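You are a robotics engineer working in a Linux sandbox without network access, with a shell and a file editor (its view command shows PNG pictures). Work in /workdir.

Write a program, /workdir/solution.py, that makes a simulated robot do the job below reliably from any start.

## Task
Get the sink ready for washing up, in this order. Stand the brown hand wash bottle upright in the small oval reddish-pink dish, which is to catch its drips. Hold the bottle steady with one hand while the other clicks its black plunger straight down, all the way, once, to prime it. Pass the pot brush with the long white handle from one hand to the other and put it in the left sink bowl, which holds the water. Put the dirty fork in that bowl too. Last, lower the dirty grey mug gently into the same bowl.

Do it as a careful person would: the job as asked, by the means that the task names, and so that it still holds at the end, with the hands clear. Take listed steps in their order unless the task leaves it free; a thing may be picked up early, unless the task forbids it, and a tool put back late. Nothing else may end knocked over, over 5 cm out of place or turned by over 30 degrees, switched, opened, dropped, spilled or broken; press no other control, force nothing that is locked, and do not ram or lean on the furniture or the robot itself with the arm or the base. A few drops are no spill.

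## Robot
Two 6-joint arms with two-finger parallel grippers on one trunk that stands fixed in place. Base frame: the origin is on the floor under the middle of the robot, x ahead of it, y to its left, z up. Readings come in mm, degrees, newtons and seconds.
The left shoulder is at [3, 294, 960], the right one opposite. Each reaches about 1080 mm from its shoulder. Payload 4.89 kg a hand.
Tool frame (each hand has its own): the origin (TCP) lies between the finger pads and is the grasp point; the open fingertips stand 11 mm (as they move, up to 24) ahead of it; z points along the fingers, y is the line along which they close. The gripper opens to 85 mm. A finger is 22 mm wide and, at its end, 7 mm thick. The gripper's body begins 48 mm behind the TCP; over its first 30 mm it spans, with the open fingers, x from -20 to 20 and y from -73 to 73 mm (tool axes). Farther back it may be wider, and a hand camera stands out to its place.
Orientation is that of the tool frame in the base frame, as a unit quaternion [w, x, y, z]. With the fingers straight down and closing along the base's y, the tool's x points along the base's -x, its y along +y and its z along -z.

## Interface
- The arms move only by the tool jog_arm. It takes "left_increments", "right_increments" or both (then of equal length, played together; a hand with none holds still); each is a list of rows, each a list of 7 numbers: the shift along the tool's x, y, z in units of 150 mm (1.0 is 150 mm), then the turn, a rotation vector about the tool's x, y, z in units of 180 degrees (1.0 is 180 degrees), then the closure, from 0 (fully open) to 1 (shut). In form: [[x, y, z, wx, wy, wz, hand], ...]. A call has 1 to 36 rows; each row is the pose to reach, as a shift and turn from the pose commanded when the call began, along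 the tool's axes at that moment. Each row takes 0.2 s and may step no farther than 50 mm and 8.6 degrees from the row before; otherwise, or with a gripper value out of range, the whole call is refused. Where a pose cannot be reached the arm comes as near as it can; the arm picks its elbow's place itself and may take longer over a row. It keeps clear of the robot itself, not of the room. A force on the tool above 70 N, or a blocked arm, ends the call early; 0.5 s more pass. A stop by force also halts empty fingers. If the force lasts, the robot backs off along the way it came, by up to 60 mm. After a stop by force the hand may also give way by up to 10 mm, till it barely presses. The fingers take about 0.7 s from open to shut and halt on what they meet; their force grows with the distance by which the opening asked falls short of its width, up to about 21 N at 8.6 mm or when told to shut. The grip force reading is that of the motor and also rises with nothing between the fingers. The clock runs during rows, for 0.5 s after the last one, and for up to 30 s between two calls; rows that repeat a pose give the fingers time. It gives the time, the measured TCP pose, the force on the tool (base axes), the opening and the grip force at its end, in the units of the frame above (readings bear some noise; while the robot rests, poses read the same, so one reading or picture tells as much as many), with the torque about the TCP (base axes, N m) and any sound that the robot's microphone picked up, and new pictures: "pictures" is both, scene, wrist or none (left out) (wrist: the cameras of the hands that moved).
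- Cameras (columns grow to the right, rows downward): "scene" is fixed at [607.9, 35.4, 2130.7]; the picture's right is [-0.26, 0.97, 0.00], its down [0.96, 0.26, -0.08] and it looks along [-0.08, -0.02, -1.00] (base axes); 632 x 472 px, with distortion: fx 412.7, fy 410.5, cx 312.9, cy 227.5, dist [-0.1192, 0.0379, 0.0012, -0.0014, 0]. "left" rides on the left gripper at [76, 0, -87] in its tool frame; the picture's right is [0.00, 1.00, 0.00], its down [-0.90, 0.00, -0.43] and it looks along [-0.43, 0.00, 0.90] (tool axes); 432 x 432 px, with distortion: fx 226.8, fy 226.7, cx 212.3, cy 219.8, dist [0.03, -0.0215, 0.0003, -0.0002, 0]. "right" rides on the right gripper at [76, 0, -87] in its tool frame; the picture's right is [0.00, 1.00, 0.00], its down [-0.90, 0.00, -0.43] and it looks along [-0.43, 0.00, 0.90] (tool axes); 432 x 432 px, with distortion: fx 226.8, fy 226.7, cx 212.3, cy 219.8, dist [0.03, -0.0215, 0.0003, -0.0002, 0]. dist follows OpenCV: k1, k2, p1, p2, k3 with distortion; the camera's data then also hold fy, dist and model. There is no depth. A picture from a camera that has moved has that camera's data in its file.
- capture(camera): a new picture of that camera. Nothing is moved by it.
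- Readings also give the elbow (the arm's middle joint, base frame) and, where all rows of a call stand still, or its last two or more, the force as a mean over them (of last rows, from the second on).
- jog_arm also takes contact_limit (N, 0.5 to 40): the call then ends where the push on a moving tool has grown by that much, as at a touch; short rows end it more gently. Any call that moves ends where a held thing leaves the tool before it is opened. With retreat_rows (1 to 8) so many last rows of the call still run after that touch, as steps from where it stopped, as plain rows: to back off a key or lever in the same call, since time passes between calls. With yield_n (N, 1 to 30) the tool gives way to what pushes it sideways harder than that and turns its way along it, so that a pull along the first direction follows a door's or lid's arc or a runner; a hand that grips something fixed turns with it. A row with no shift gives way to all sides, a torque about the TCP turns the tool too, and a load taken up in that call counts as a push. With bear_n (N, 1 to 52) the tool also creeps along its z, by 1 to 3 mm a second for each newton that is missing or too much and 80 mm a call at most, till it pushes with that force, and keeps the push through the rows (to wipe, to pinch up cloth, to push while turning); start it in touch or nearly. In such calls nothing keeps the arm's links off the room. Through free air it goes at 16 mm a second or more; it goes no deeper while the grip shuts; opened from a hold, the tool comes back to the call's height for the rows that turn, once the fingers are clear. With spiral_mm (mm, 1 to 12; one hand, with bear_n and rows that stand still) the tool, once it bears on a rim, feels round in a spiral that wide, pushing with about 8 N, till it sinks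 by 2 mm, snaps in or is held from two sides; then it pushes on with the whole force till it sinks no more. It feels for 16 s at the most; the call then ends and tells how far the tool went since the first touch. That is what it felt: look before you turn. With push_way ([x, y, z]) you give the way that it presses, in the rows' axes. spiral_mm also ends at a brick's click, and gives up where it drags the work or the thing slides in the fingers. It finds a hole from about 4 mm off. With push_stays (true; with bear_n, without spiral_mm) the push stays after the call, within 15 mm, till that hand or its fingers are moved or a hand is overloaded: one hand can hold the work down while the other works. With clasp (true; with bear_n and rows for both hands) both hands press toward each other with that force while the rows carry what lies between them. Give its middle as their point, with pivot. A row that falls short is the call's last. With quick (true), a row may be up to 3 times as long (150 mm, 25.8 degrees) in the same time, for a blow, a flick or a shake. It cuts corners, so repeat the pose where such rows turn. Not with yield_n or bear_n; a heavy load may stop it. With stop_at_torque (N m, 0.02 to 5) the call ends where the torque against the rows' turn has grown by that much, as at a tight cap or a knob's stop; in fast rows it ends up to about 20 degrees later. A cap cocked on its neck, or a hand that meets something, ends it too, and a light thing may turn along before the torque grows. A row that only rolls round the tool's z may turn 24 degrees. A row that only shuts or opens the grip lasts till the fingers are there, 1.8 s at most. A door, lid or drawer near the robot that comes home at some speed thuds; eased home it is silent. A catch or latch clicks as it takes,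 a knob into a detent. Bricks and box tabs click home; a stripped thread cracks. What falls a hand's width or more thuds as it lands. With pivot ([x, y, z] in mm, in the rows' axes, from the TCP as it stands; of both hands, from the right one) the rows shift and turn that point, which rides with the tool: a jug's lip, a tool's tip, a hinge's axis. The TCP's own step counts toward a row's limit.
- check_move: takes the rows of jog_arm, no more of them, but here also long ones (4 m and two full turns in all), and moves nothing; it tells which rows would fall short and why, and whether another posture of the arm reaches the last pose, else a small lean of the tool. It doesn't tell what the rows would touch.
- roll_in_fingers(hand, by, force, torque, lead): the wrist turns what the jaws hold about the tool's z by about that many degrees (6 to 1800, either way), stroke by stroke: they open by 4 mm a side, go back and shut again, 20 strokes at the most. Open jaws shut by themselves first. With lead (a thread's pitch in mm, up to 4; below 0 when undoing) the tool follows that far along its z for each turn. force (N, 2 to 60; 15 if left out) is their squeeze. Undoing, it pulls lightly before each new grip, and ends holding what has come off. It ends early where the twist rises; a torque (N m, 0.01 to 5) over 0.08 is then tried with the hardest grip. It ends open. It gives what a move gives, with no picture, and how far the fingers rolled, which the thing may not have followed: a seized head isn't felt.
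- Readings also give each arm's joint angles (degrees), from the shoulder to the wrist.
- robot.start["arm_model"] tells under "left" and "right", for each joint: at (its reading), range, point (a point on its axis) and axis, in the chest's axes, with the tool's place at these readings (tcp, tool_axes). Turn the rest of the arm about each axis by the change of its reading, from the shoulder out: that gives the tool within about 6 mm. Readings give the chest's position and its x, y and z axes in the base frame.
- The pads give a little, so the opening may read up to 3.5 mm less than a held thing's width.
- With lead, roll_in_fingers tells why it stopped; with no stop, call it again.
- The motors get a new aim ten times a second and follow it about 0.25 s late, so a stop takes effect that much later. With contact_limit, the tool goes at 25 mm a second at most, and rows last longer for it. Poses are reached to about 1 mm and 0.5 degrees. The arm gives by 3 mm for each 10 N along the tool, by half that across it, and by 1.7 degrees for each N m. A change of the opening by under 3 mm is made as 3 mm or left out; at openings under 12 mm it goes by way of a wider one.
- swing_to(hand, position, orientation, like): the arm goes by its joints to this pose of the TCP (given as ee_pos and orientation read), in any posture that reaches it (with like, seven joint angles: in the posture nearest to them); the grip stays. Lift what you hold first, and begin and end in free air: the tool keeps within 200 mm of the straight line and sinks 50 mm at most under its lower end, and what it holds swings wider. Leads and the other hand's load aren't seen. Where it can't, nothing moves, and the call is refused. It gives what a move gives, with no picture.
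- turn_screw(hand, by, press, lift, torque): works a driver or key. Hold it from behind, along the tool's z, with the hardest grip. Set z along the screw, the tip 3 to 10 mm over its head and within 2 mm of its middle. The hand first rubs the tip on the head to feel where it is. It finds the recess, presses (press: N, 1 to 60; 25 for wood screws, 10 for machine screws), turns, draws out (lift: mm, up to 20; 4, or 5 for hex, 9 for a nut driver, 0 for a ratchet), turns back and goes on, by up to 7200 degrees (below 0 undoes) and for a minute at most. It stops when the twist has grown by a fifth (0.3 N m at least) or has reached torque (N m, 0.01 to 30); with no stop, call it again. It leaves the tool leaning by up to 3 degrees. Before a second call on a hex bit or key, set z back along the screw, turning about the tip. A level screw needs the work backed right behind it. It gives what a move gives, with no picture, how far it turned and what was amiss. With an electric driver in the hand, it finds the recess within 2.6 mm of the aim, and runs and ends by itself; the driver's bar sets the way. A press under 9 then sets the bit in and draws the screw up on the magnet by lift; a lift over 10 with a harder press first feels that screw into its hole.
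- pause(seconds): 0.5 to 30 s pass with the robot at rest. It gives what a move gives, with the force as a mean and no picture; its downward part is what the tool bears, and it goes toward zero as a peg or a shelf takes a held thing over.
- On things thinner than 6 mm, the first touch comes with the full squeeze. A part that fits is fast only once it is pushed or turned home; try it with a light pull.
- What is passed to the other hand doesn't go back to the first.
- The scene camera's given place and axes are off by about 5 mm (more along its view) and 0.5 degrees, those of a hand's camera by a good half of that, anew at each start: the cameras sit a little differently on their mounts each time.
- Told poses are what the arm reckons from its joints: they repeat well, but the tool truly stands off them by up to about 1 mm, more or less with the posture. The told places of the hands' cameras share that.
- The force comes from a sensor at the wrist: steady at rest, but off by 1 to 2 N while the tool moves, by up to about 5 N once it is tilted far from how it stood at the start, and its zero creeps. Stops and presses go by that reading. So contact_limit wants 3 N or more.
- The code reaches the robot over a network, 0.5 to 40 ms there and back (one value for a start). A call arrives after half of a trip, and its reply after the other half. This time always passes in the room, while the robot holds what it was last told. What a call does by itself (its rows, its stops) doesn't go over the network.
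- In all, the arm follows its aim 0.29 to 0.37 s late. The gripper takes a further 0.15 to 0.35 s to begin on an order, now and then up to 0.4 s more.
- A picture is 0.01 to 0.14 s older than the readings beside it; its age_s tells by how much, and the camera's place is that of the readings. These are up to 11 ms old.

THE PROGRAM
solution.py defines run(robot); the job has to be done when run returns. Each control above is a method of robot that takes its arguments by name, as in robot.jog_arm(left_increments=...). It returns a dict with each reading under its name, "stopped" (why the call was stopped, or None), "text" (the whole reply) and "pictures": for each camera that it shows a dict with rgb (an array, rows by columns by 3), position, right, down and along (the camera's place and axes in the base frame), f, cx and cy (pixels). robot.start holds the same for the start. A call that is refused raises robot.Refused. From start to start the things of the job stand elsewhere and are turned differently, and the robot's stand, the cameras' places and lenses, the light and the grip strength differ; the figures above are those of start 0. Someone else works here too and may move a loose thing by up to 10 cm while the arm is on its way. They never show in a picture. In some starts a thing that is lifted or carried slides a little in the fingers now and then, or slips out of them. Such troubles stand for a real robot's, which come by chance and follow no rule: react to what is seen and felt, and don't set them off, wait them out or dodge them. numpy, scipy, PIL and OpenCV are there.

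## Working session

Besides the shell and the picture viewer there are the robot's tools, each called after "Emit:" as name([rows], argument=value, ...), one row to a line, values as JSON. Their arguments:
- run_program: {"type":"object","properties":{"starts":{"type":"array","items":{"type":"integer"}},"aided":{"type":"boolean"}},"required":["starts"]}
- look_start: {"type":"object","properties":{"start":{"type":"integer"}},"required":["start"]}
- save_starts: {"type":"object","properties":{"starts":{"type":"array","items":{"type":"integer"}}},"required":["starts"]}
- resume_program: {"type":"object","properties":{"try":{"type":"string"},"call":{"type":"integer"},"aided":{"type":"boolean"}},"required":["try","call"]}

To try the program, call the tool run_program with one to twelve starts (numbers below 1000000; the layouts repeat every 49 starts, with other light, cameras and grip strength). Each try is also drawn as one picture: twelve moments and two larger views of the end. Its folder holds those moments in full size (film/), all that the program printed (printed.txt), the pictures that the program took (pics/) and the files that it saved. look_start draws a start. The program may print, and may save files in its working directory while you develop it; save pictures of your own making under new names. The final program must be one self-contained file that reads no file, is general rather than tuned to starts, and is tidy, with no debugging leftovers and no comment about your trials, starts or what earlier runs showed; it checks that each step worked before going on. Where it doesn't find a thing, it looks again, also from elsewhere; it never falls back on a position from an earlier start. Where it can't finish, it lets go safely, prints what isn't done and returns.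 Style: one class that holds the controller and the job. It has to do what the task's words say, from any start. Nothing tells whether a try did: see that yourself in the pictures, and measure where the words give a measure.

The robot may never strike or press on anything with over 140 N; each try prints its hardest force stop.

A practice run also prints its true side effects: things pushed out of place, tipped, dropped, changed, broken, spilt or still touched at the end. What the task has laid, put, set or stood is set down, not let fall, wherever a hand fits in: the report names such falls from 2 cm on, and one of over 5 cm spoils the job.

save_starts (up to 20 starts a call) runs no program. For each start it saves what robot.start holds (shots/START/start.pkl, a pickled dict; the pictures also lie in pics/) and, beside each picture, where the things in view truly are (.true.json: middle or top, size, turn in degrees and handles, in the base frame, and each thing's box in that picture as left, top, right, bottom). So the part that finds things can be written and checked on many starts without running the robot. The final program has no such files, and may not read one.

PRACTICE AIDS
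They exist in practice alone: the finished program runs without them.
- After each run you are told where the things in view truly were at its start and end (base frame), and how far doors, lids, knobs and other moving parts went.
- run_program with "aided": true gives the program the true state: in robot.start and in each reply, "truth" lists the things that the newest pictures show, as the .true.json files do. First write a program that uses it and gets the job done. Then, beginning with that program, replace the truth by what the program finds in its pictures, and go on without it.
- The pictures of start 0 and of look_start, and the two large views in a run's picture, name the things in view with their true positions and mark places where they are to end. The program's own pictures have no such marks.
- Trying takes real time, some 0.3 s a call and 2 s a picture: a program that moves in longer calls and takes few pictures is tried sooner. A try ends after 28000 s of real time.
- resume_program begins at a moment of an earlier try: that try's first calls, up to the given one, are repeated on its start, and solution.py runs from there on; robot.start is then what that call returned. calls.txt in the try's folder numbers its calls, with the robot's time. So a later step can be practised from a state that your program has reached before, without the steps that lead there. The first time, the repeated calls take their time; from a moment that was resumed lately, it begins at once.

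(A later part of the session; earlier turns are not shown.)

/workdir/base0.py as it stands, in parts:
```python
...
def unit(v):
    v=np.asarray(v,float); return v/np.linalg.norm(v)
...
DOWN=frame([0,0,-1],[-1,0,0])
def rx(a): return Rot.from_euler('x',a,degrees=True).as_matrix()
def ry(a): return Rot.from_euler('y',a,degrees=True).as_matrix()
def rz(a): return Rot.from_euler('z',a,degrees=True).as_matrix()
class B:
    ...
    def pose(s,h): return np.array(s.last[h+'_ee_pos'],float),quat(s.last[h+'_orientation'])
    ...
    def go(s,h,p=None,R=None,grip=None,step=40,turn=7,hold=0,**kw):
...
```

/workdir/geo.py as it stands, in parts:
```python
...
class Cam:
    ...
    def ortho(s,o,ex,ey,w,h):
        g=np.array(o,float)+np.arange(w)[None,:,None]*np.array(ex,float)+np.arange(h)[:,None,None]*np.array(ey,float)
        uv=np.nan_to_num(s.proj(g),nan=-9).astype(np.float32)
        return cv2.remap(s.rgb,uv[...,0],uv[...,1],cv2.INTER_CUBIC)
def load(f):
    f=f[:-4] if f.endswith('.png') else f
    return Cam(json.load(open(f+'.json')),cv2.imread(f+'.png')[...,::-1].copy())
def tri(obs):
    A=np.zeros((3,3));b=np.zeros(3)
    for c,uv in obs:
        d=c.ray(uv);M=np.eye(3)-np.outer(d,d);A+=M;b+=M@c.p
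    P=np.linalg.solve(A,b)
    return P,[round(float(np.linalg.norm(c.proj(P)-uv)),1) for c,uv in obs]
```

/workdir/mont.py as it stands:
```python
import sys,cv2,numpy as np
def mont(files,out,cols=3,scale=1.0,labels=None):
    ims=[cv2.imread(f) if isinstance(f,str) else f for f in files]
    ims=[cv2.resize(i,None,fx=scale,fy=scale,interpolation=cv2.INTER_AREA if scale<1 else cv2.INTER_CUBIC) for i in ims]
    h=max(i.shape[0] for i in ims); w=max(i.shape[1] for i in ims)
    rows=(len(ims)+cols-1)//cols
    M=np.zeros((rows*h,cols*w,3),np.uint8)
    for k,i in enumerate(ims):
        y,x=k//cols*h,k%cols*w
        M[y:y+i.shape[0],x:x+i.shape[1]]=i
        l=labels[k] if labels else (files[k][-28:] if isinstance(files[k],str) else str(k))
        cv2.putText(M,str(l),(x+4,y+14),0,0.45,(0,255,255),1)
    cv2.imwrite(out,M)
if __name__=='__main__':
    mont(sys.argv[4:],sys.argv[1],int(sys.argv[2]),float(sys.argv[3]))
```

View /workdir/v/a.png

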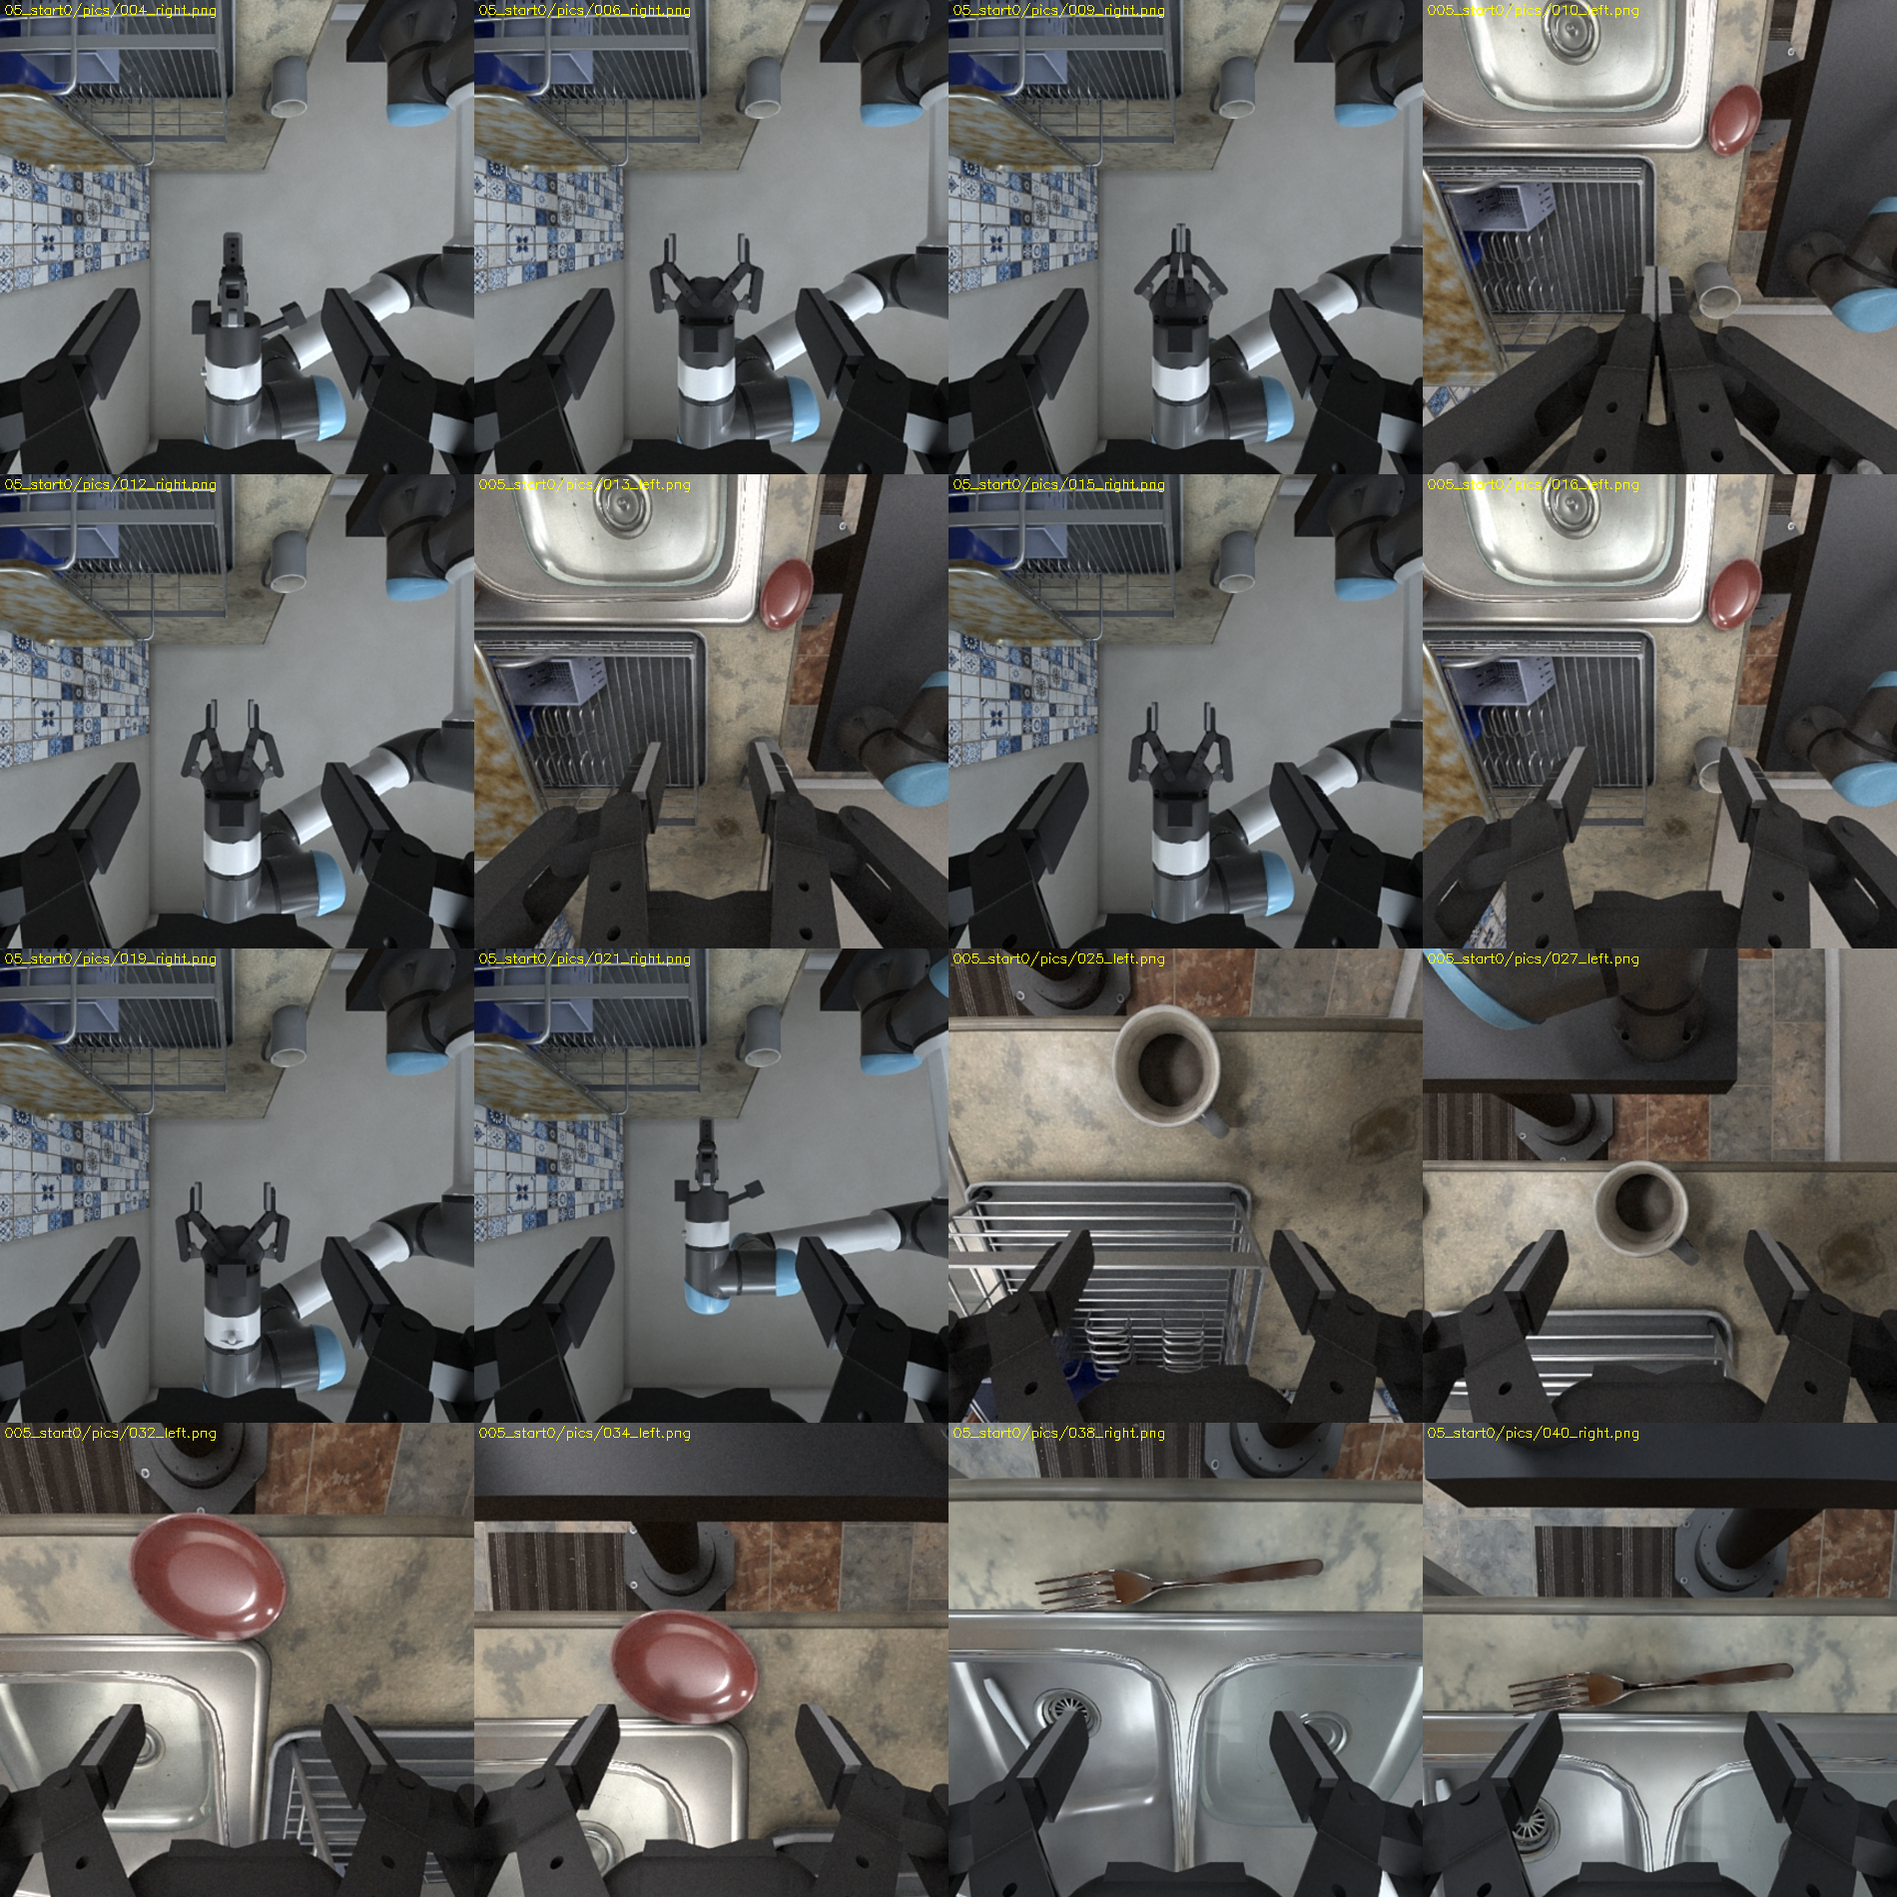

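View /workdir/v/b.png

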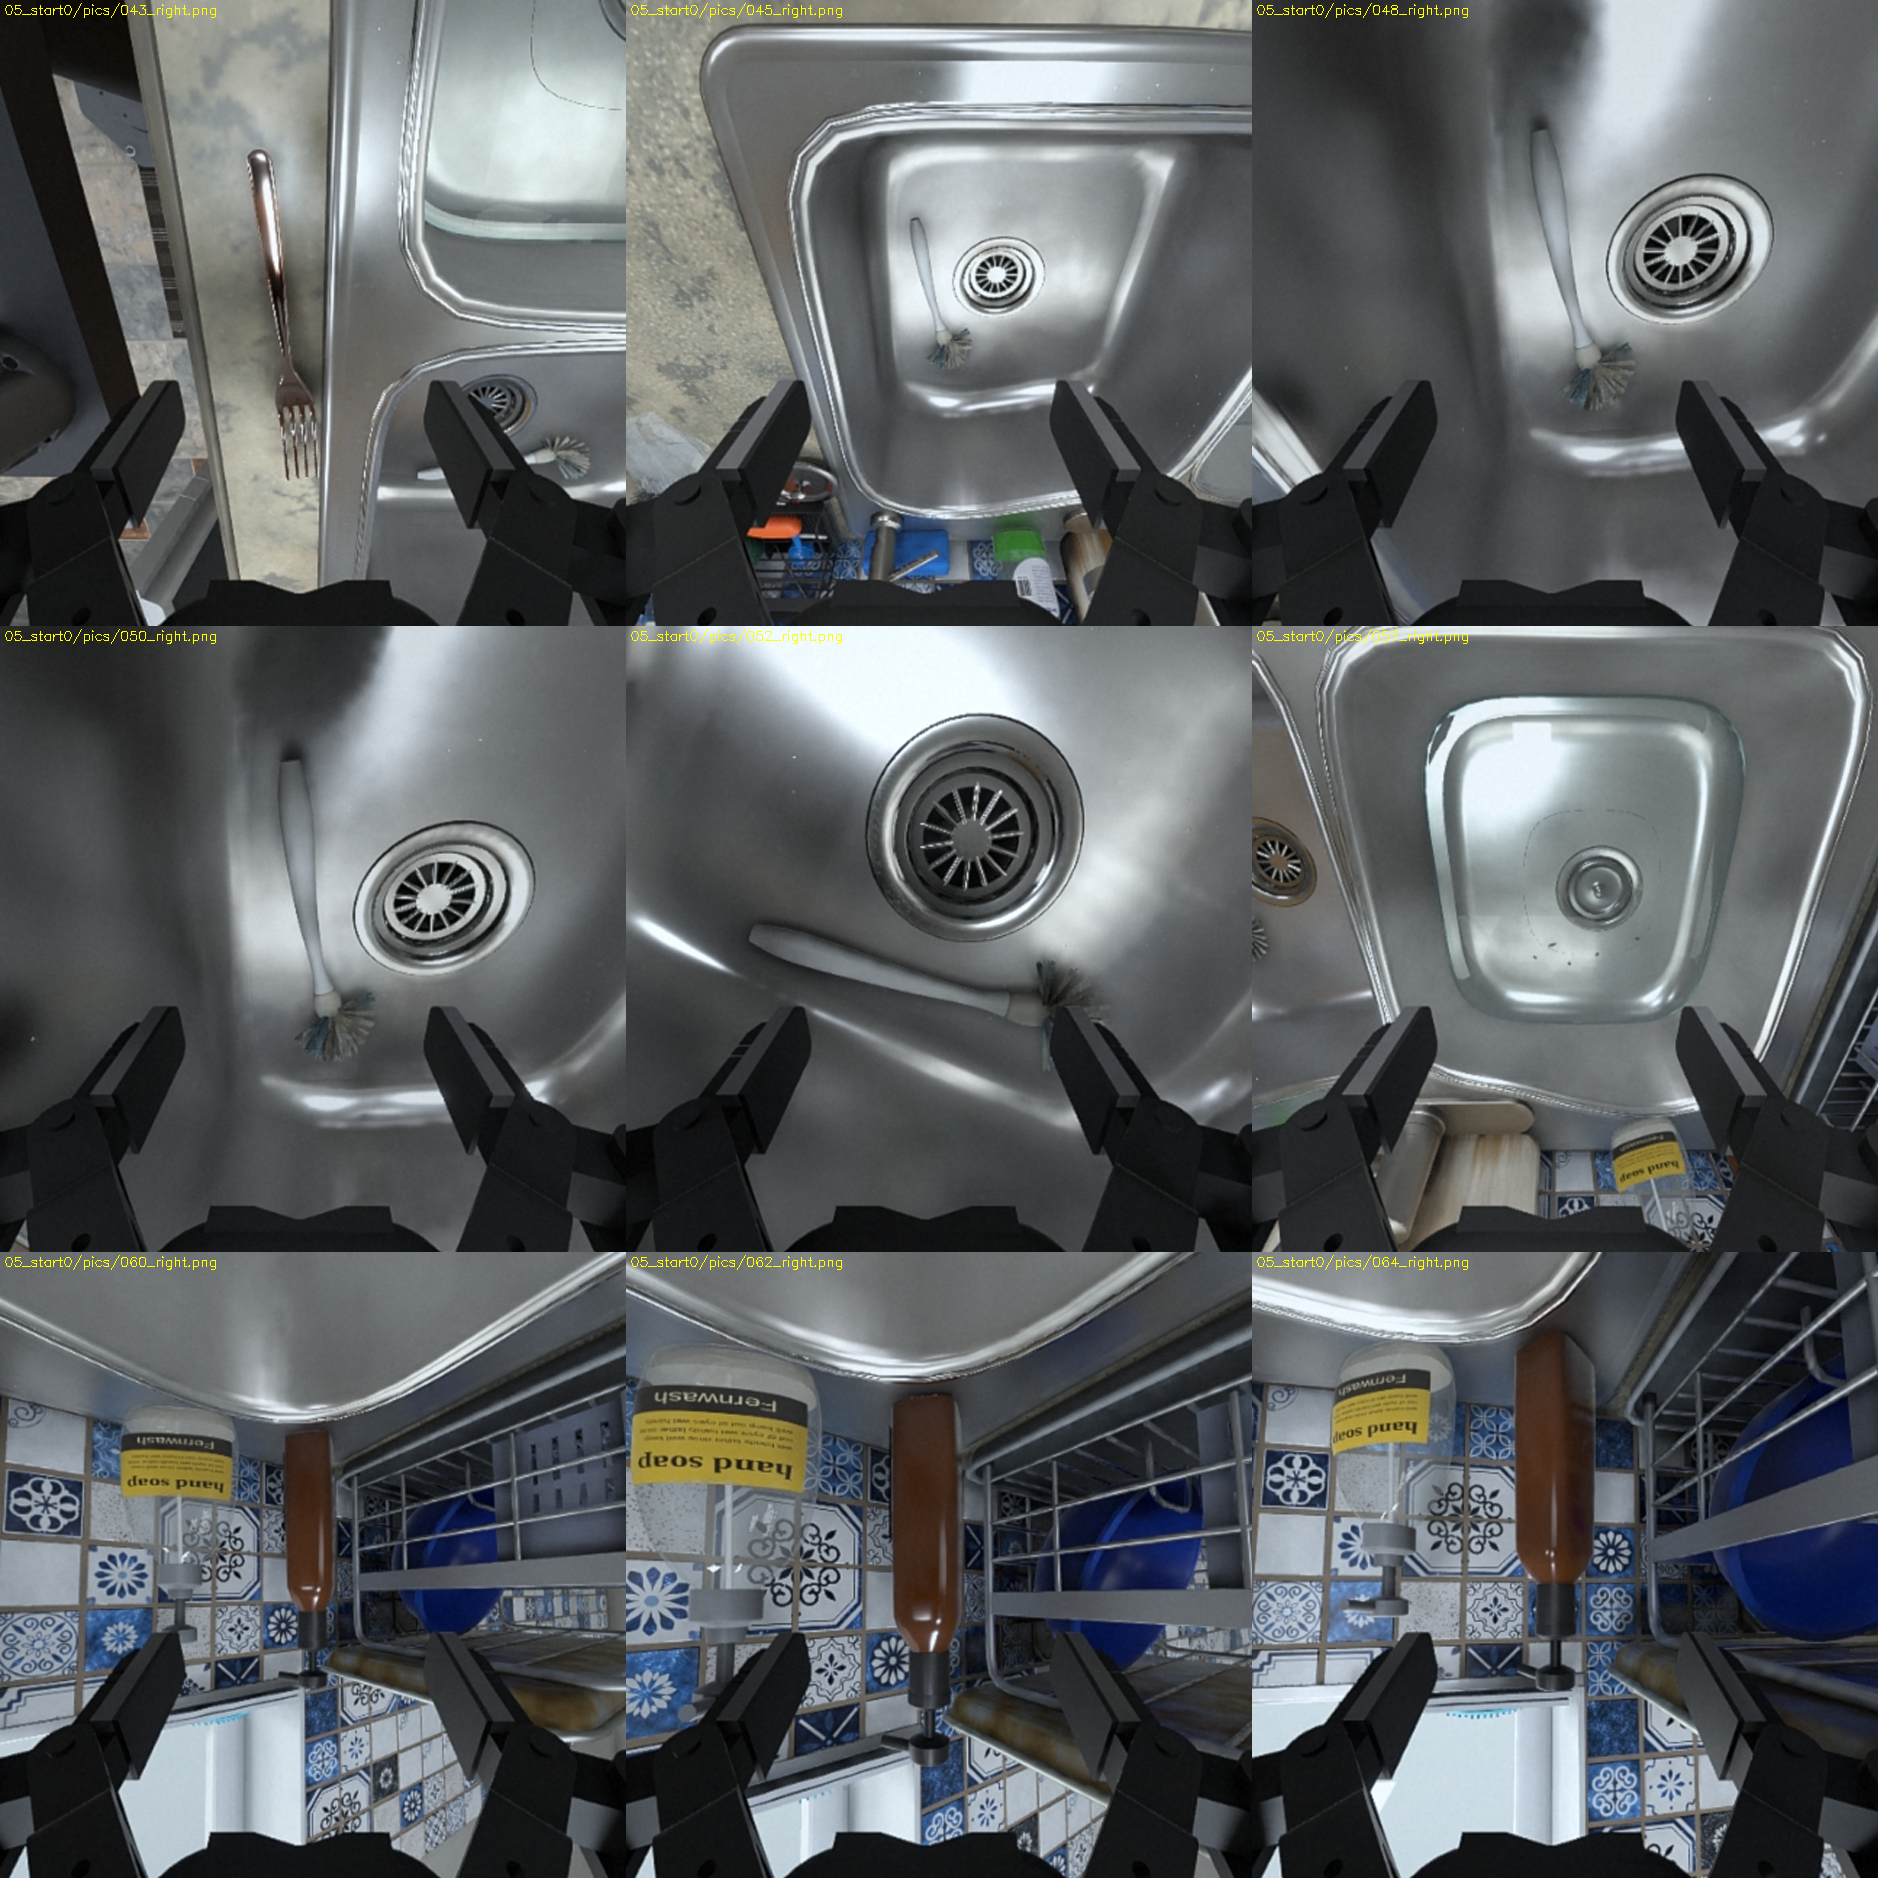

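```bash
cd /workdir; cat > t3.py <<'E'
from geo import *
from mont import mont
P='runs/005_start0/pics/'
def grid(C,o,ex,ey,a0,a1,b0,b1,sc,st,gain=1.):
    o=np.array(o,float);ex=np.array(ex,float);ey=np.array(ey,float)
    im=C.ortho(o+a0*ex+b1*ey,ex/sc,-ey/sc,int((a1-a0)*sc),int((b1-b0)*sc))[...,::-1].copy()
    im=(255*(im/255.)**gain).astype(np.uint8)
    for a in range(int(np.ceil(a0/st))*st,a1+1,st):
        cv2.putText(im,str(a),(int((a-a0)*sc)-10,im.shape[0]-4),0,.38,(0,255,255),1)
        for b in range(int(np.ceil(b0/st))*st,b1+1,st): cv2.circle(im,(int((a-a0)*sc),int((b1-b)*sc)),1,(0,0,255),-1)
    for b in range(int(np.ceil(b0/st))*st,b1+1,st): cv2.putText(im,str(b),(2,int((b1-b)*sc)+4),0,.38,(0,255,255),1)
    return im
if __name__=='__main__':
    ims=[grid(load(P+n+'_right'),[480,170,1300],[-1,0,0],[0,0,-1],-110,110,-250,40,2,20,.6) for n in ('004','006','009','012')]
    ims+=[grid(load(P+'062_right'),[883,87,0],[.574,-.819,0],[0,0,1],-60,60,900,1150,3.2,10,.6)[::1],grid(load(P+'064_right'),[883,87,0],[.17,-.985,0],[0,0,1],-60,60,900,1150,3.2,10,.6)]
    a=np.hstack(ims[:4]); b=np.hstack(ims[4:])
    c=np.vstack([grid(load(P+'038_right'),[368,-297,918],[.1045,-.9945,0],[.9945,.1045,0],-115,115,-25,25,4,10,.8),
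       grid(load(P+'050_right'),[639,-572,762],[.96,.204,.19],[-.208,.978,0],-125,125,-40,40,3.68,10,.8),grid(load(P+'052_right'),[639,-572,762],[.96,.204,.19],[-.208,.978,0],-125,125,-40,40,3.68,10,.8)])
    M=np.zeros((1400,1760,3),np.uint8); M[:a.shape[0],:a.shape[1]]=a; M[590:590+b.shape[0],:b.shape[1]]=b; M[590:590+c.shape[0],800:800+c.shape[1]]=c
    cv2.imwrite('v/a.png',M)
E
python3 t3.py; grep -E "^ left" runs/005_start0/printed.txt | cut -c1-200
```

```text
 left t 1.5 p [ 479.9  170.3 1299.8] err [-0.1  0.3 -0.2] 0.16 F [-0.3, 0.4, -0.1] M [-0.08, -0.06, -0.02] w 85.3 0.0 q [14.8, 1.5, 0.0, 64.9, 66.3, 89.9, 14.7] None
 left t 11.8 p [ 480.   169.9 1299.7] err [ 0.  -0.1 -0.3] 0.23 F [-0.4, 0.1, 0.1] M [-0.03, -0.06, 0.0] w 0.0 16.8 q [14.8, 1.5, 0.0, 64.8, 66.2, 89.9, 105.0] None
 left t 14.4 p [ 480.   169.9 1299.7] err [ 0.  -0.1 -0.3] 0.23 F [-0.3, 0.3, 0.0] M [-0.04, -0.04, -0.01] w 42.4 0.1 q [14.8, 1.5, 0.0, 64.8, 66.2, 89.9, 105.0] None
 left t 16.7 p [ 480.   169.9 1299.7] err [ 0.  -0.1 -0.3] 0.23 F [-0.3, 0.5, -0.1] M [-0.08, -0.03, 0.0] w 63.6 0.0 q [14.8, 1.5, 0.0, 64.8, 66.2, 90.0, 105.0] None
```

View /workdir/v/a.png

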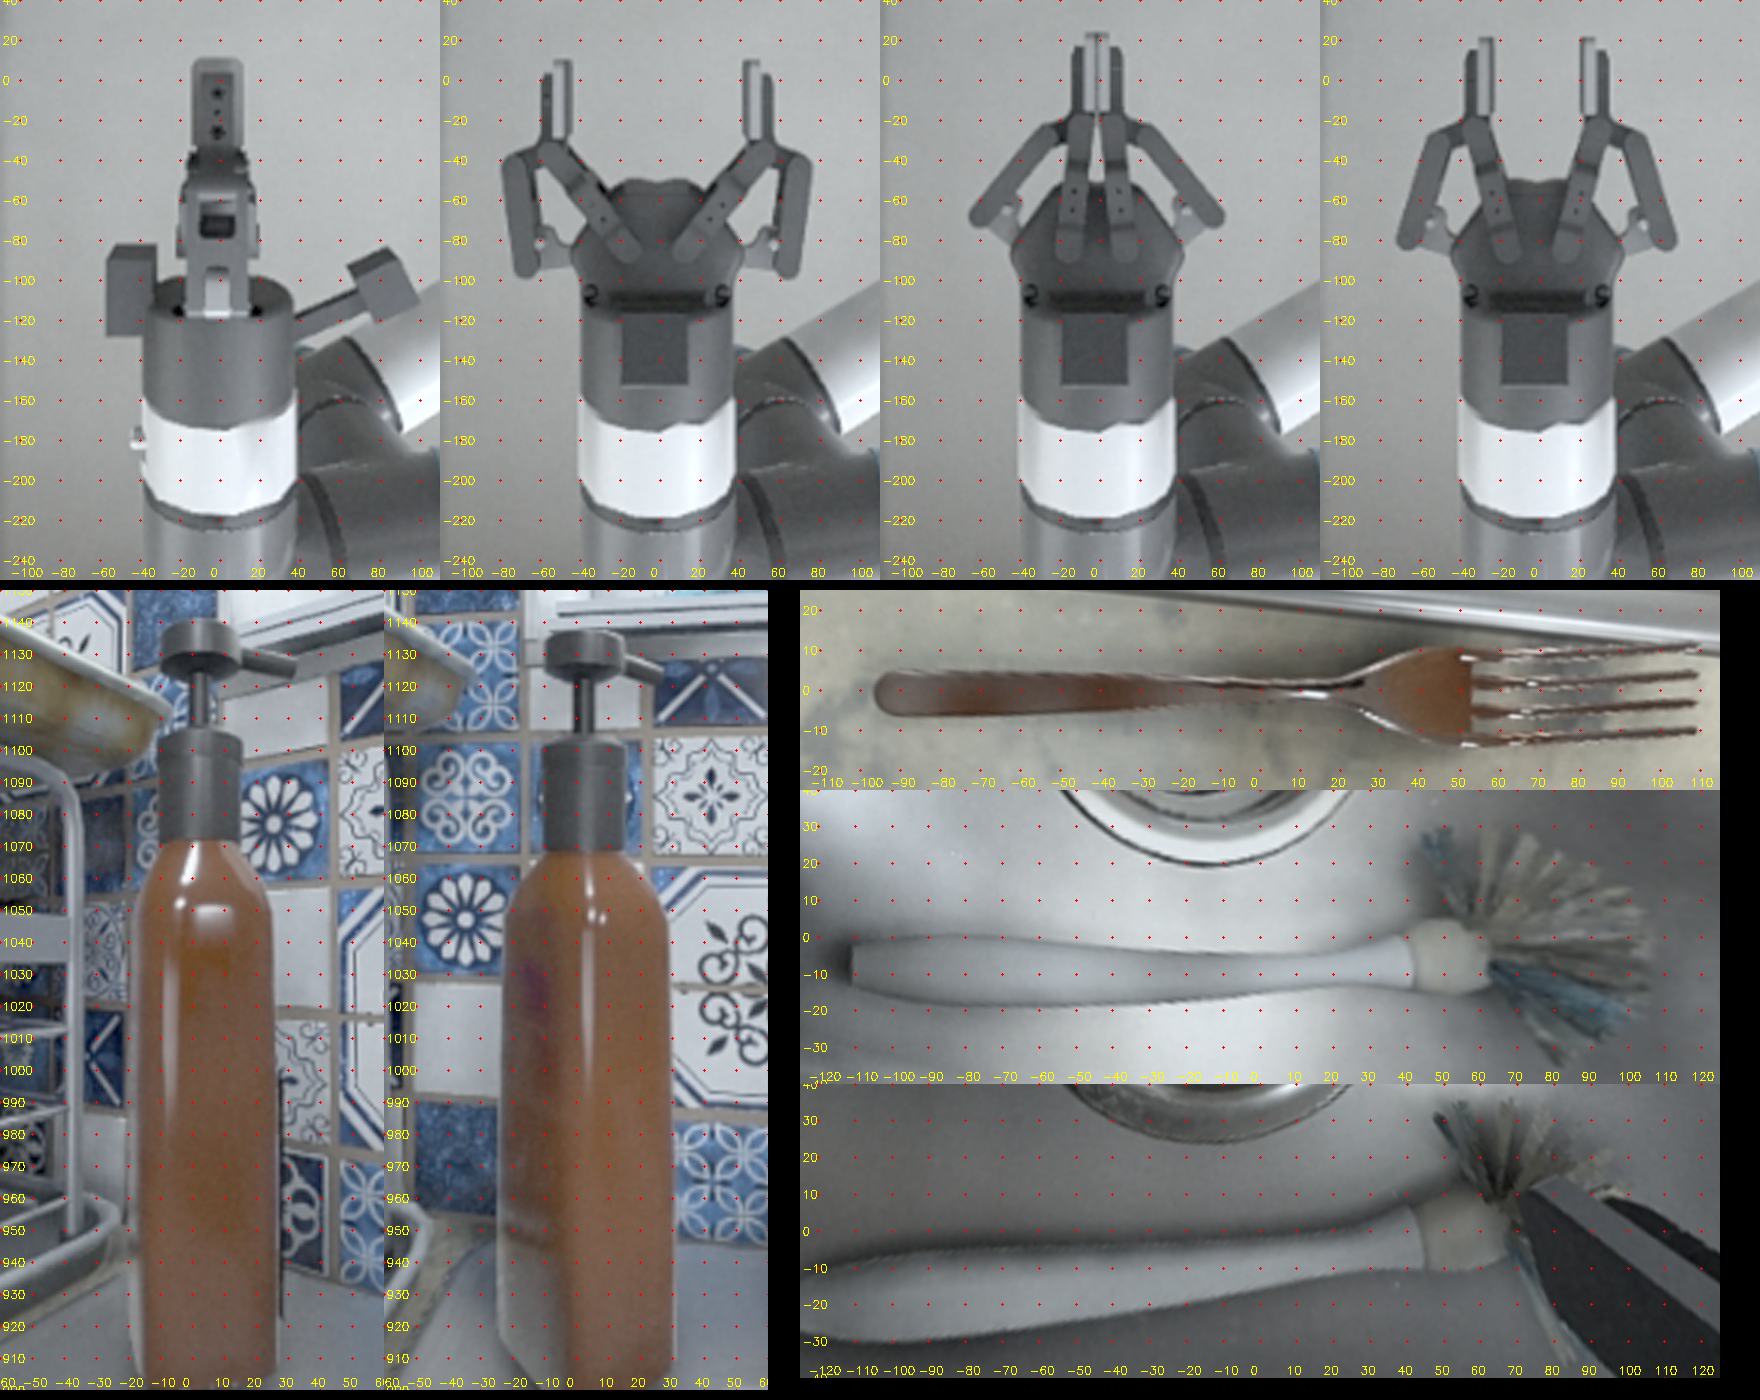

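```bash
cd /workdir; cat > t4.py <<'E'
from t3 import *
P4='runs/004_start0/pics/'
O=np.array([638,-95,0.])
ims=[grid(load(P+'045_right'),O+[0,0,912],[0,-1,0],[1,0,0],170,640,-270,330,1.5,20,.8),grid(load(P+'057_right'),O+[0,0,912],[0,-1,0],[1,0,0],-240,240,-270,330,1.5,20,.8),
grid(load(P4+'004_right'),O+[0,0,912],[0,-1,0],[1,0,0],-300,600,120,330,1.55,20,.8),grid(load(P4+'009_right'),O+[0,0,912],[0,-1,0],[1,0,0],-300,600,120,330,1.55,20,.8)]
cv2.imwrite('v/a.png',np.vstack([np.hstack(ims[:2])[:,:1395],ims[2],ims[3]]))
A=lambda n:load(P+n+'_right')
def T(name,o):
    p,e=tri(o); print(name,(p-O).round(),e)
f=lambda x,y:(np.array([x%626,y%626])+.5)/1.45-.5
T('pan corner',[(A('060'),f(329,1662)),(A('062'),f(945,1712)),(A('064'),f(1610,1672))])
T('rail end',[(A('060'),f(358,1581)),(A('062'),f(993,1607)),(A('064'),f(1647,1542))])
T('post foot',[(A('060'),f(352,1484)),(A('062'),f(983,1470)),(A('064'),f(1648,1397))])
T('post bend',[(A('060'),f(360,1636)),(A('062'),f(995,1688)),(A('064'),f(1653,1645))])
T('soap head',[(A('060'),f(186,1633)),(A('062'),f(722,1695)),(A('064'),f(1393,1607))])
T('pump head',[(A('060'),f(313,1681)),(A('062'),f(930,1748)),(A('064'),f(1557,1677))])
T('label l',[(A('060'),f(121,1492)),(A('062'),f(632,1478)),(A('064'),f(1333,1452))])
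T('label r',[(A('060'),f(230,1503)),(A('062'),f(803,1492)),(A('064'),f(1429,1441))])
T('drain r',[(A('045'),f(996,274)),(A('048'),f(1681,249)),(A('050'),f(433,898)),(A('052'),f(971,837))])
T('drain l',[(A('057'),f(1599,888)),(load(P4+'004_right'),f(332,27)),(load(P4+'007_right'),f(1108,32))])
T('brush tail',[(A('045'),f(916,219)),(A('048'),f(1539,131)),(A('050'),f(290,762)),(A('052'),f(752,934))])
T('brush neck',[(A('045'),f(941,330)),(A('048'),f(1585,346)),(A('050'),f(325,993)),(A('052'),f(1008,1005))])
E
python3 t4.py
```

```text
pan corner [ 293.  233. 1133.] [3.6, 3.1, 4.6]
rail end [ 253.  246. 1041.] [1.0, 3.2, 4.2]
post foot [263. 251. 930.] [3.9, 2.9, 8.6]
post bend [ 260.  254. 1107.] [5.3, 2.1, 5.5]
soap head [ 263.   74. 1083.] [2.4, 5.8, 1.6]
pump head [ 246.  181. 1130.] [0.4, 0.6, 1.1]
label l [269.  32. 981.] [0.2, 0.9, 0.8]
label r [236.  99. 985.] [1.6, 1.1, 2.4]
drain r [ -24. -401.  733.] [0.7, 0.6, 0.7, 1.5]
drain l [  6.  26. 759.] [1.3, 1.4, 2.7]
brush tail [-107. -505.  765.] [0.7, 0.7, 1.7, 0.8]
brush neck [  48. -474.  763.] [0.5, 0.7, 0.4, 0.6]
```

View /workdir/v/a.png

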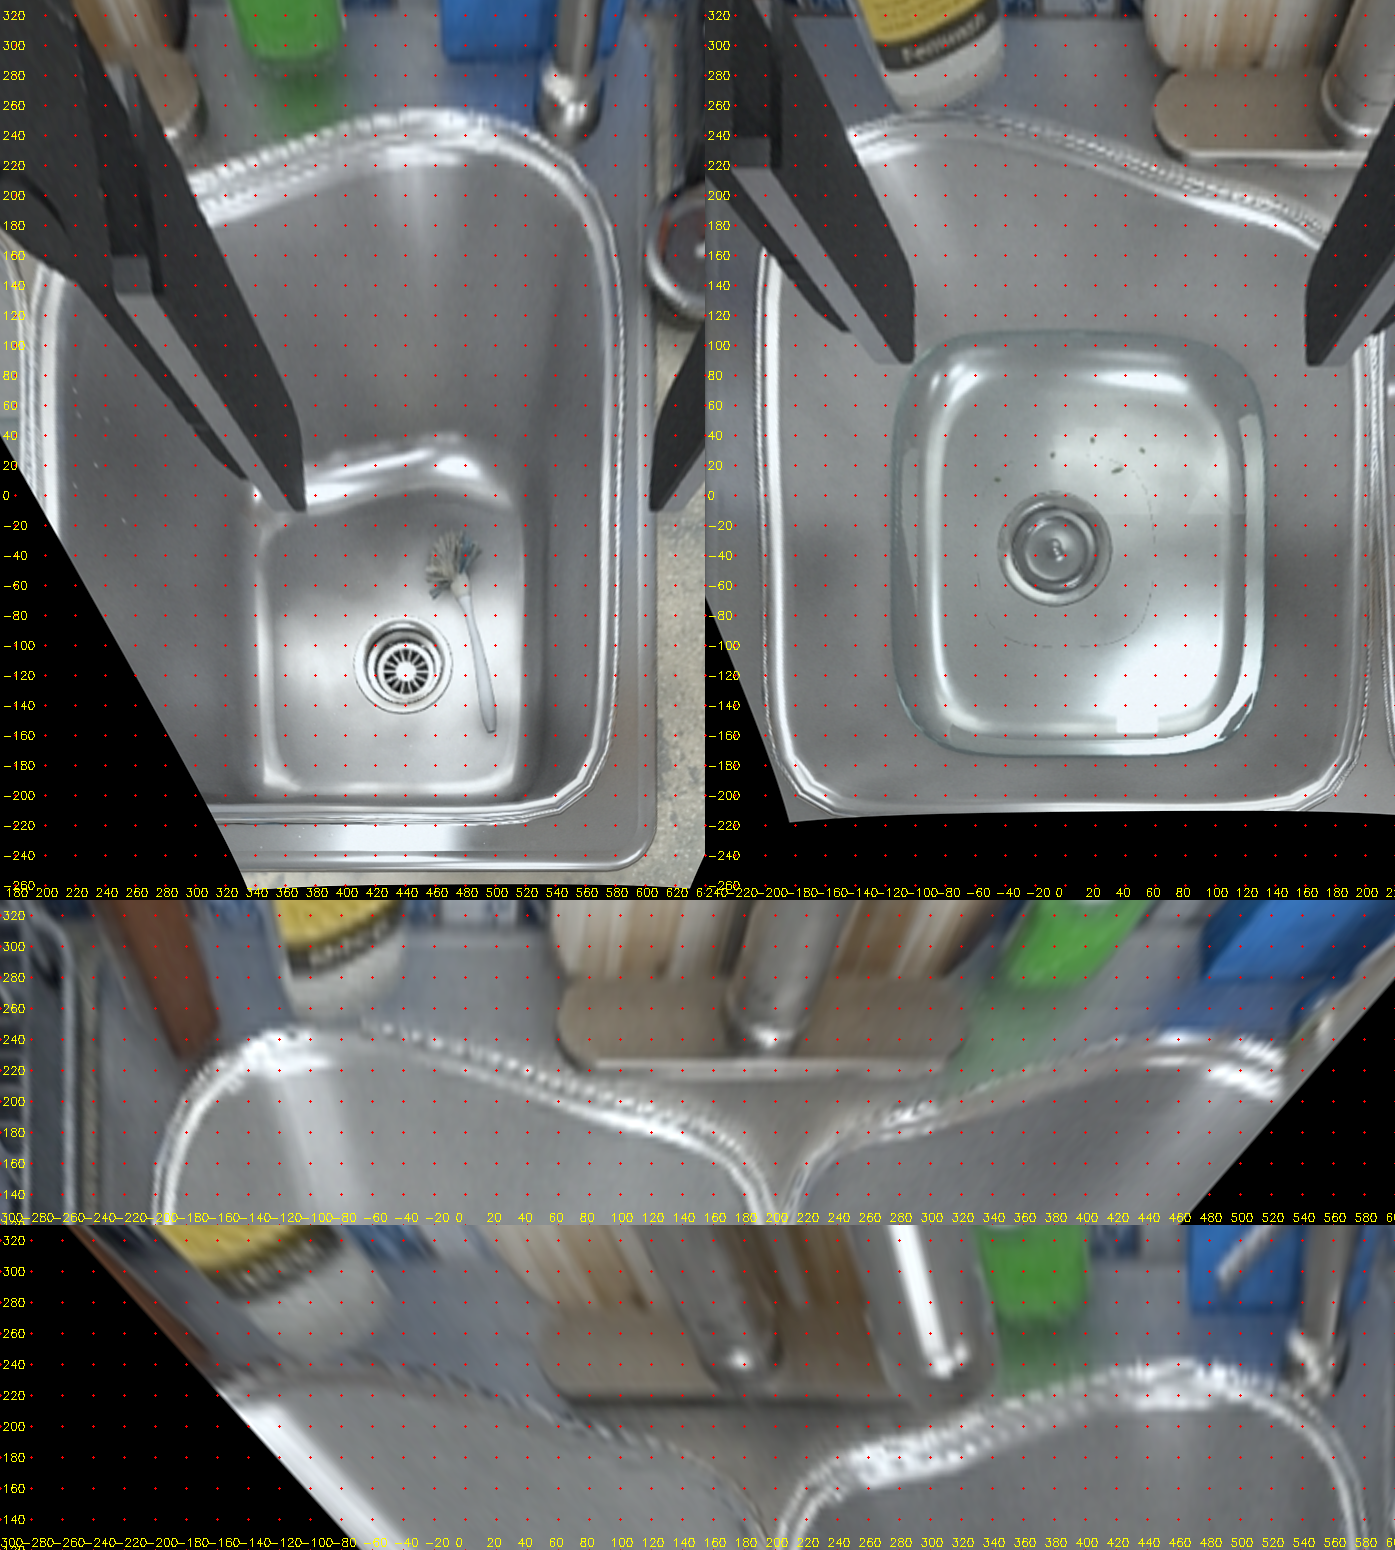

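```bash
cd /workdir; cat > t5.py <<'E'
from geo import *
S=lambda s:load(f'shots/{s}/pics/000_scene')
for n,o in dict(led=[(2,(134,71)),(3,(481,37)),(12,(161,47))],foot=[(1,(170,105)),(2,(211,160)),(3,(422,164)),(10,(322,88)),(36,(382,120))],fr=[(10,(246,189)),(12,(187,277))],br=[(10,(215,135)),(12,(152,243)),(0,(187,78))],headc=[(2,(140,58)),(3,(507,52)),(12,(173,40))]).items():
    p,e=tri([(S(s),np.array(u,float)) for s,u in o]); print(n,p.round(),e)
import pickle
for s in (0,1,2,50):
    st=pickle.load(open(f'shots/{s}/start.pkl','rb'))
    for c in('left','right'):
        p=st['pictures'][c]; print(p['f'],p['fy'],p['cx'],p['cy'],p['dist'])
E
python3 t5.py
cat > e3.py <<'E'
def run(robot):
    b=B(robot); O=np.array([638,-95,0.]); h='right'
    b.go('left',[350,450,1350],DOWN)
    b.go(h,grip=1.,hold=1)
    def probe(tip,R,d,L,step=3):
        tip=O+tip; p=tip-24*R[:,2]
        b.go(h,p,R); f0=np.array(b.last[h+'_contact_force'])
        a,A=b.cmd[h]; n=int(L/step)
        rows=[list(map(float,np.r_[A.T@unit(d)*step*k/150,0,0,0,1])) for k in range(1,n+1)]
        t0=b.last['t']; b.last=robot.jog_arm(right_increments=rows,contact_limit=4); b.cmd[h]=b.pose(h)
        q,Q=b.pose(h); print('probe',d,(q+24*Q[:,2]-O).round(1),(b.last[h+'_contact_force']-f0).round(1),round(b.last['t']-t0,1),b.last['stopped'])
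        b.go(h,p,R)
    b.go(h,O+[-120,-420,1050],DOWN)
    probe([-110,-420,770],DOWN,[0,0,-1],40); print(b.last['text'])
    probe([-60,-465,770],DOWN,[0,0,-1],40,1.5)
    b.go(h,O+[-60,-465,830],rx(-25)@DOWN)
    probe([-60,-522,790],rx(-25)@DOWN,[0,0,-1],50)
    probe([-60,-525,785],rx(-35)@DOWN,[0,-1,0],50)
    probe([-60,-535,830],rx(-35)@DOWN,[0,-1,0],50)
    probe([-60,-535,880],rx(-35)@DOWN,[0,-1,0],50)
    b.go(h,O+[-120,-420,980],DOWN)
    b.go(h,O+[-100,-80,980],DOWN)
    for x,y in((-90,-90),(-80,70),(6,26),(100,-80),(0,-60)): probe([x,y,785],DOWN,[0,0,-1],50)
    b.go(h,O+[-50,0,1000],DOWN)
    probe([-290,-20,930],DOWN,[0,0,-1],40)
    b.go(h,O+[-290,0,1000],DOWN); b.go(h,O+[-289,189,1000],DOWN)
    probe([-289,189,935],DOWN,[0,0,-1],40)
    b.go(h,O+[-100,50,1100],DOWN)
    R=rz(50)@ry(-70)@DOWN
    b.go(h,O+[100,120,1100],R)
    probe([150,215,1040],R,[0,1,0],60)
    probe([190,200,1110],R,[0,1,0],60)
    probe([190,190,1131],R,[0,1,0],60)
    b.go(h,O+[100,60,1100],R)
E
cat base0.py e3.py > solution.py
```

```text
led [ -18.  -35. 1553.] [3.5, 6.3, 7.0]
foot [-94.   0. 762.] [3.3, 4.9, 3.7, 1.2, 6.6]
fr [ 378. -540. 1297.] [5.4, 5.4]
br [ 104. -507. 1051.] [19.5, 13.1, 41.6]
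headc [ -46.   13. 1537.] [5.4, 2.9, 3.0]
226.8 226.7 212.3 219.8 [ 0.03   -0.0215  0.0003 -0.0002  0.    ]
226.8 226.7 212.3 219.8 [ 0.03   -0.0215  0.0003 -0.0002  0.    ]
226.8 226.7 212.3 219.8 [ 0.03   -0.0215  0.0003 -0.0002  0.    ]
226.8 226.7 212.3 219.8 [ 0.03   -0.0215  0.0003 -0.0002  0.    ]
226.8 226.7 212.3 219.8 [ 0.03   -0.0215  0.0003 -0.0002  0.    ]
226.8 226.7 212.3 219.8 [ 0.03   -0.0215  0.0003 -0.0002  0.    ]
226.8 226.7 212.3 219.8 [ 0.03   -0.0215  0.0003 -0.0002  0.    ]
226.8 226.7 212.3 219.8 [ 0.03   -0.0215  0.0003 -0.0002  0.    ]
```

Emit:
run_program(starts=[0], aided=true)

```text
start 0: the program ran to its end; ended at 112 s after 60 calls; force stops 0; side effects: none; picture: runs/006_start0/film.png
truly, at the start (base frame, mm): hand wash bottle middle [883.0, 87.0, 1007.0], turned 45.0 degrees; trinket dish middle [349.0, 94.0, 919.0], turned -107.0 degrees; black hand wash pump middle [885.0, 85.0, 1122.0], slid to -0.0 (shut 0.0, open 12.0); pot brush middle [639.0, -572.0, 770.0], turned 12.0 degrees; left sink bowl top [638.0, -95.0, 751.0], turned -90.0 degrees; dirty fork middle [368.0, -297.0, 921.0], turned -84.0 degrees; dirty mug middle [369.0, 418.0, 957.0], turned 45.0 degrees
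truly, at the end (base frame, mm): hand wash bottle middle [883.0, 87.0, 1007.0], turned 45.0 degrees; trinket dish middle [349.0, 94.0, 919.0], turned -107.0 degrees; black hand wash pump middle [885.0, 85.0, 1122.0], slid to -0.0 (shut 0.0, open 12.0); pot brush middle [639.0, -572.0, 770.0], turned 12.0 degrees; left sink bowl top [638.0, -95.0, 751.0], turned -90.0 degrees; dirty fork middle [368.0, -297.0, 921.0], turned -84.0 degrees; dirty mug middle [369.0, 418.0, 957.0], turned 45.0 degrees; grey hand soap pump middle [901.0, -20.0, 1078.0], slid to -0.0 (shut 0.0, open 12.0); hand soap bottle middle [903.0, -19.0, 984.0], turned -63.0 degrees; dish cloth middle [985.0, 25.0, 1154.0], its own corners [[932.0, 109.0, 1150.0], [939.0, -60.0, 1151.0], [945.0, -62.0, 1157.0], [935.0, 106.0, 1157.0]], 53% lying open; silicone scrubber middle [981.0, 40.0, 1163.0], turned -90.0 degrees; cutlery holder middle [715.0, 206.0, 995.0], turned -90.0 degrees; cutting board middle [929.0, -276.0, 1046.0], turned -90.0 degrees; mixing bowl middle [861.0, 263.0, 1010.0], turned -89.0 degrees; tap lever middle [867.0, -349.0, 1041.0], turned to 0.0 degrees (shut 0.0, open 40.0); tap heat collar middle [876.0, -339.0, 990.0], turned to 0.0 degrees (shut 0.0, open 60.0)
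truly, parts that move: black hand wash pump slides from 0 (shut) to 12 (open) mm: -0 at the start, -0 to -0 on the way, -0 at the end; pull-down spray head slides from 0 (shut) to 60 (open) mm: -0 at the start, -0 to -0 on the way, -0 at the end; tap lever turns from 0 (shut) to 40 (open) degrees: 0 at the start, 0 to 0 on the way, 0 at the end; soap dispenser pump slides from 0 (shut) to 14 (open) mm: -0 at the start, -0 to -0 on the way, -0 at the end; tap heat collar turns from 0 (shut) to 60 (open) degrees: 0 at the start, 0 to 0 on the way, 0 at the end; right sink cupboard door turns from 0 (shut) to 100 (open) degrees: 0 at the start, 0 to 0 on the way, 0 at the end; grey hand soap pump slides from 0 (shut) to 12 (open) mm: -0 at the start, -0 to -0 on the way, -0 at the end; left sink cupboard door turns from 0 (shut) to 100 (open) degrees: 0 at the start, 0 to 0 on the way, 0 at the end
, 0] [ -59.8 -557.   828.9] [ 0.2  1.5 -0.6] 2.5 stopped in row 9 (right hand): the force on the tool changed by as much as was asked; the commanded pose now lies on the row's line, as far along as the tool got
probe [0, -1, 0] [ -59.7 -559.   880. ] [ 0.3  2.4 -0.8] 2.6 stopped in row 10 (right hand): the force on the tool changed by as much as was asked; the commanded pose now lies on the row's line, as far along as the tool got
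probe [0, 0, -1] [-88.8 -90.5 750.9] [-0.1  0.7  0.6] 3.1 stopped in row 13 (right hand): the force on the tool changed by as much as was asked; the commanded pose now lies on the row's line, as far along as the tool got
probe [0, 0, -1] [-80.5  70.3 750.4] [ 0.2 -0.2  1.6] 3.3 stopped in row 14 (right hand): the force on the tool changed by as much as was asked; the commanded pose now lies on the row's line, as far along as the tool got
probe [0, 0, -1] [  6.7  26.2 761.6] [0.6 1.4 1.4] 2.7 stopped in row 11 (right hand): the force on the tool changed by as much as was asked; the commanded pose now lies on the row's line, as far along as the tool got
probe [0, 0, -1] [100.2 -79.8 750.9] [ 0.6 -1.2  1.6] 3.3 stopped in row 14 (right hand): the force on the tool changed by as much as was asked; the commanded pose now lies on the row's line, as far along as the tool got
probe [0, 0, -1] [-3.000e-01 -5.950e+01  7.498e+02] [-0.4 -0.1  1. ] 3.4 stopped in row 14 (right hand): the force on the tool changed by as much as was asked; the commanded pose now lies on the row's line, as far along as the tool got
probe [0, 0, -1] [-289.8  -20.2  910.1] [0.2 0.  0.5] 2.3 stopped in row 9 (right hand): the force on the tool changed by as much as was asked; the commanded pose now lies on the row's line, as far along as the tool got
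probe [0, 0, -1] [-289.9  188.9  913.8] [0.4 0.1 1.7] 2.4 stopped in row 9 (right hand): the force on the tool changed by as much as was asked; the commanded pose now lies on the row's line, as far along as the tool got
probe [0, 1, 0] [ 149.7  254.2 1040.7] [ 0.8 -1.6 -0.4] 3.6 stopped in row 15 (right hand): the force on the tool changed by as much as was asked; the commanded pose now lies on the row's line, as far along as the tool got
probe [0, 1, 0] [ 189.9  256.4 1110. ] [0.7 0.2 0.2] 4.7 stopped in row 20 (right hand): the force on the tool changed by as much as was asked; the commanded pose now lies on the row's line, as far along as the tool got
probe [0, 1, 0] [ 189.6  249.9 1130.8] [-0.1 -0.8  0. ] 4.7 None
```

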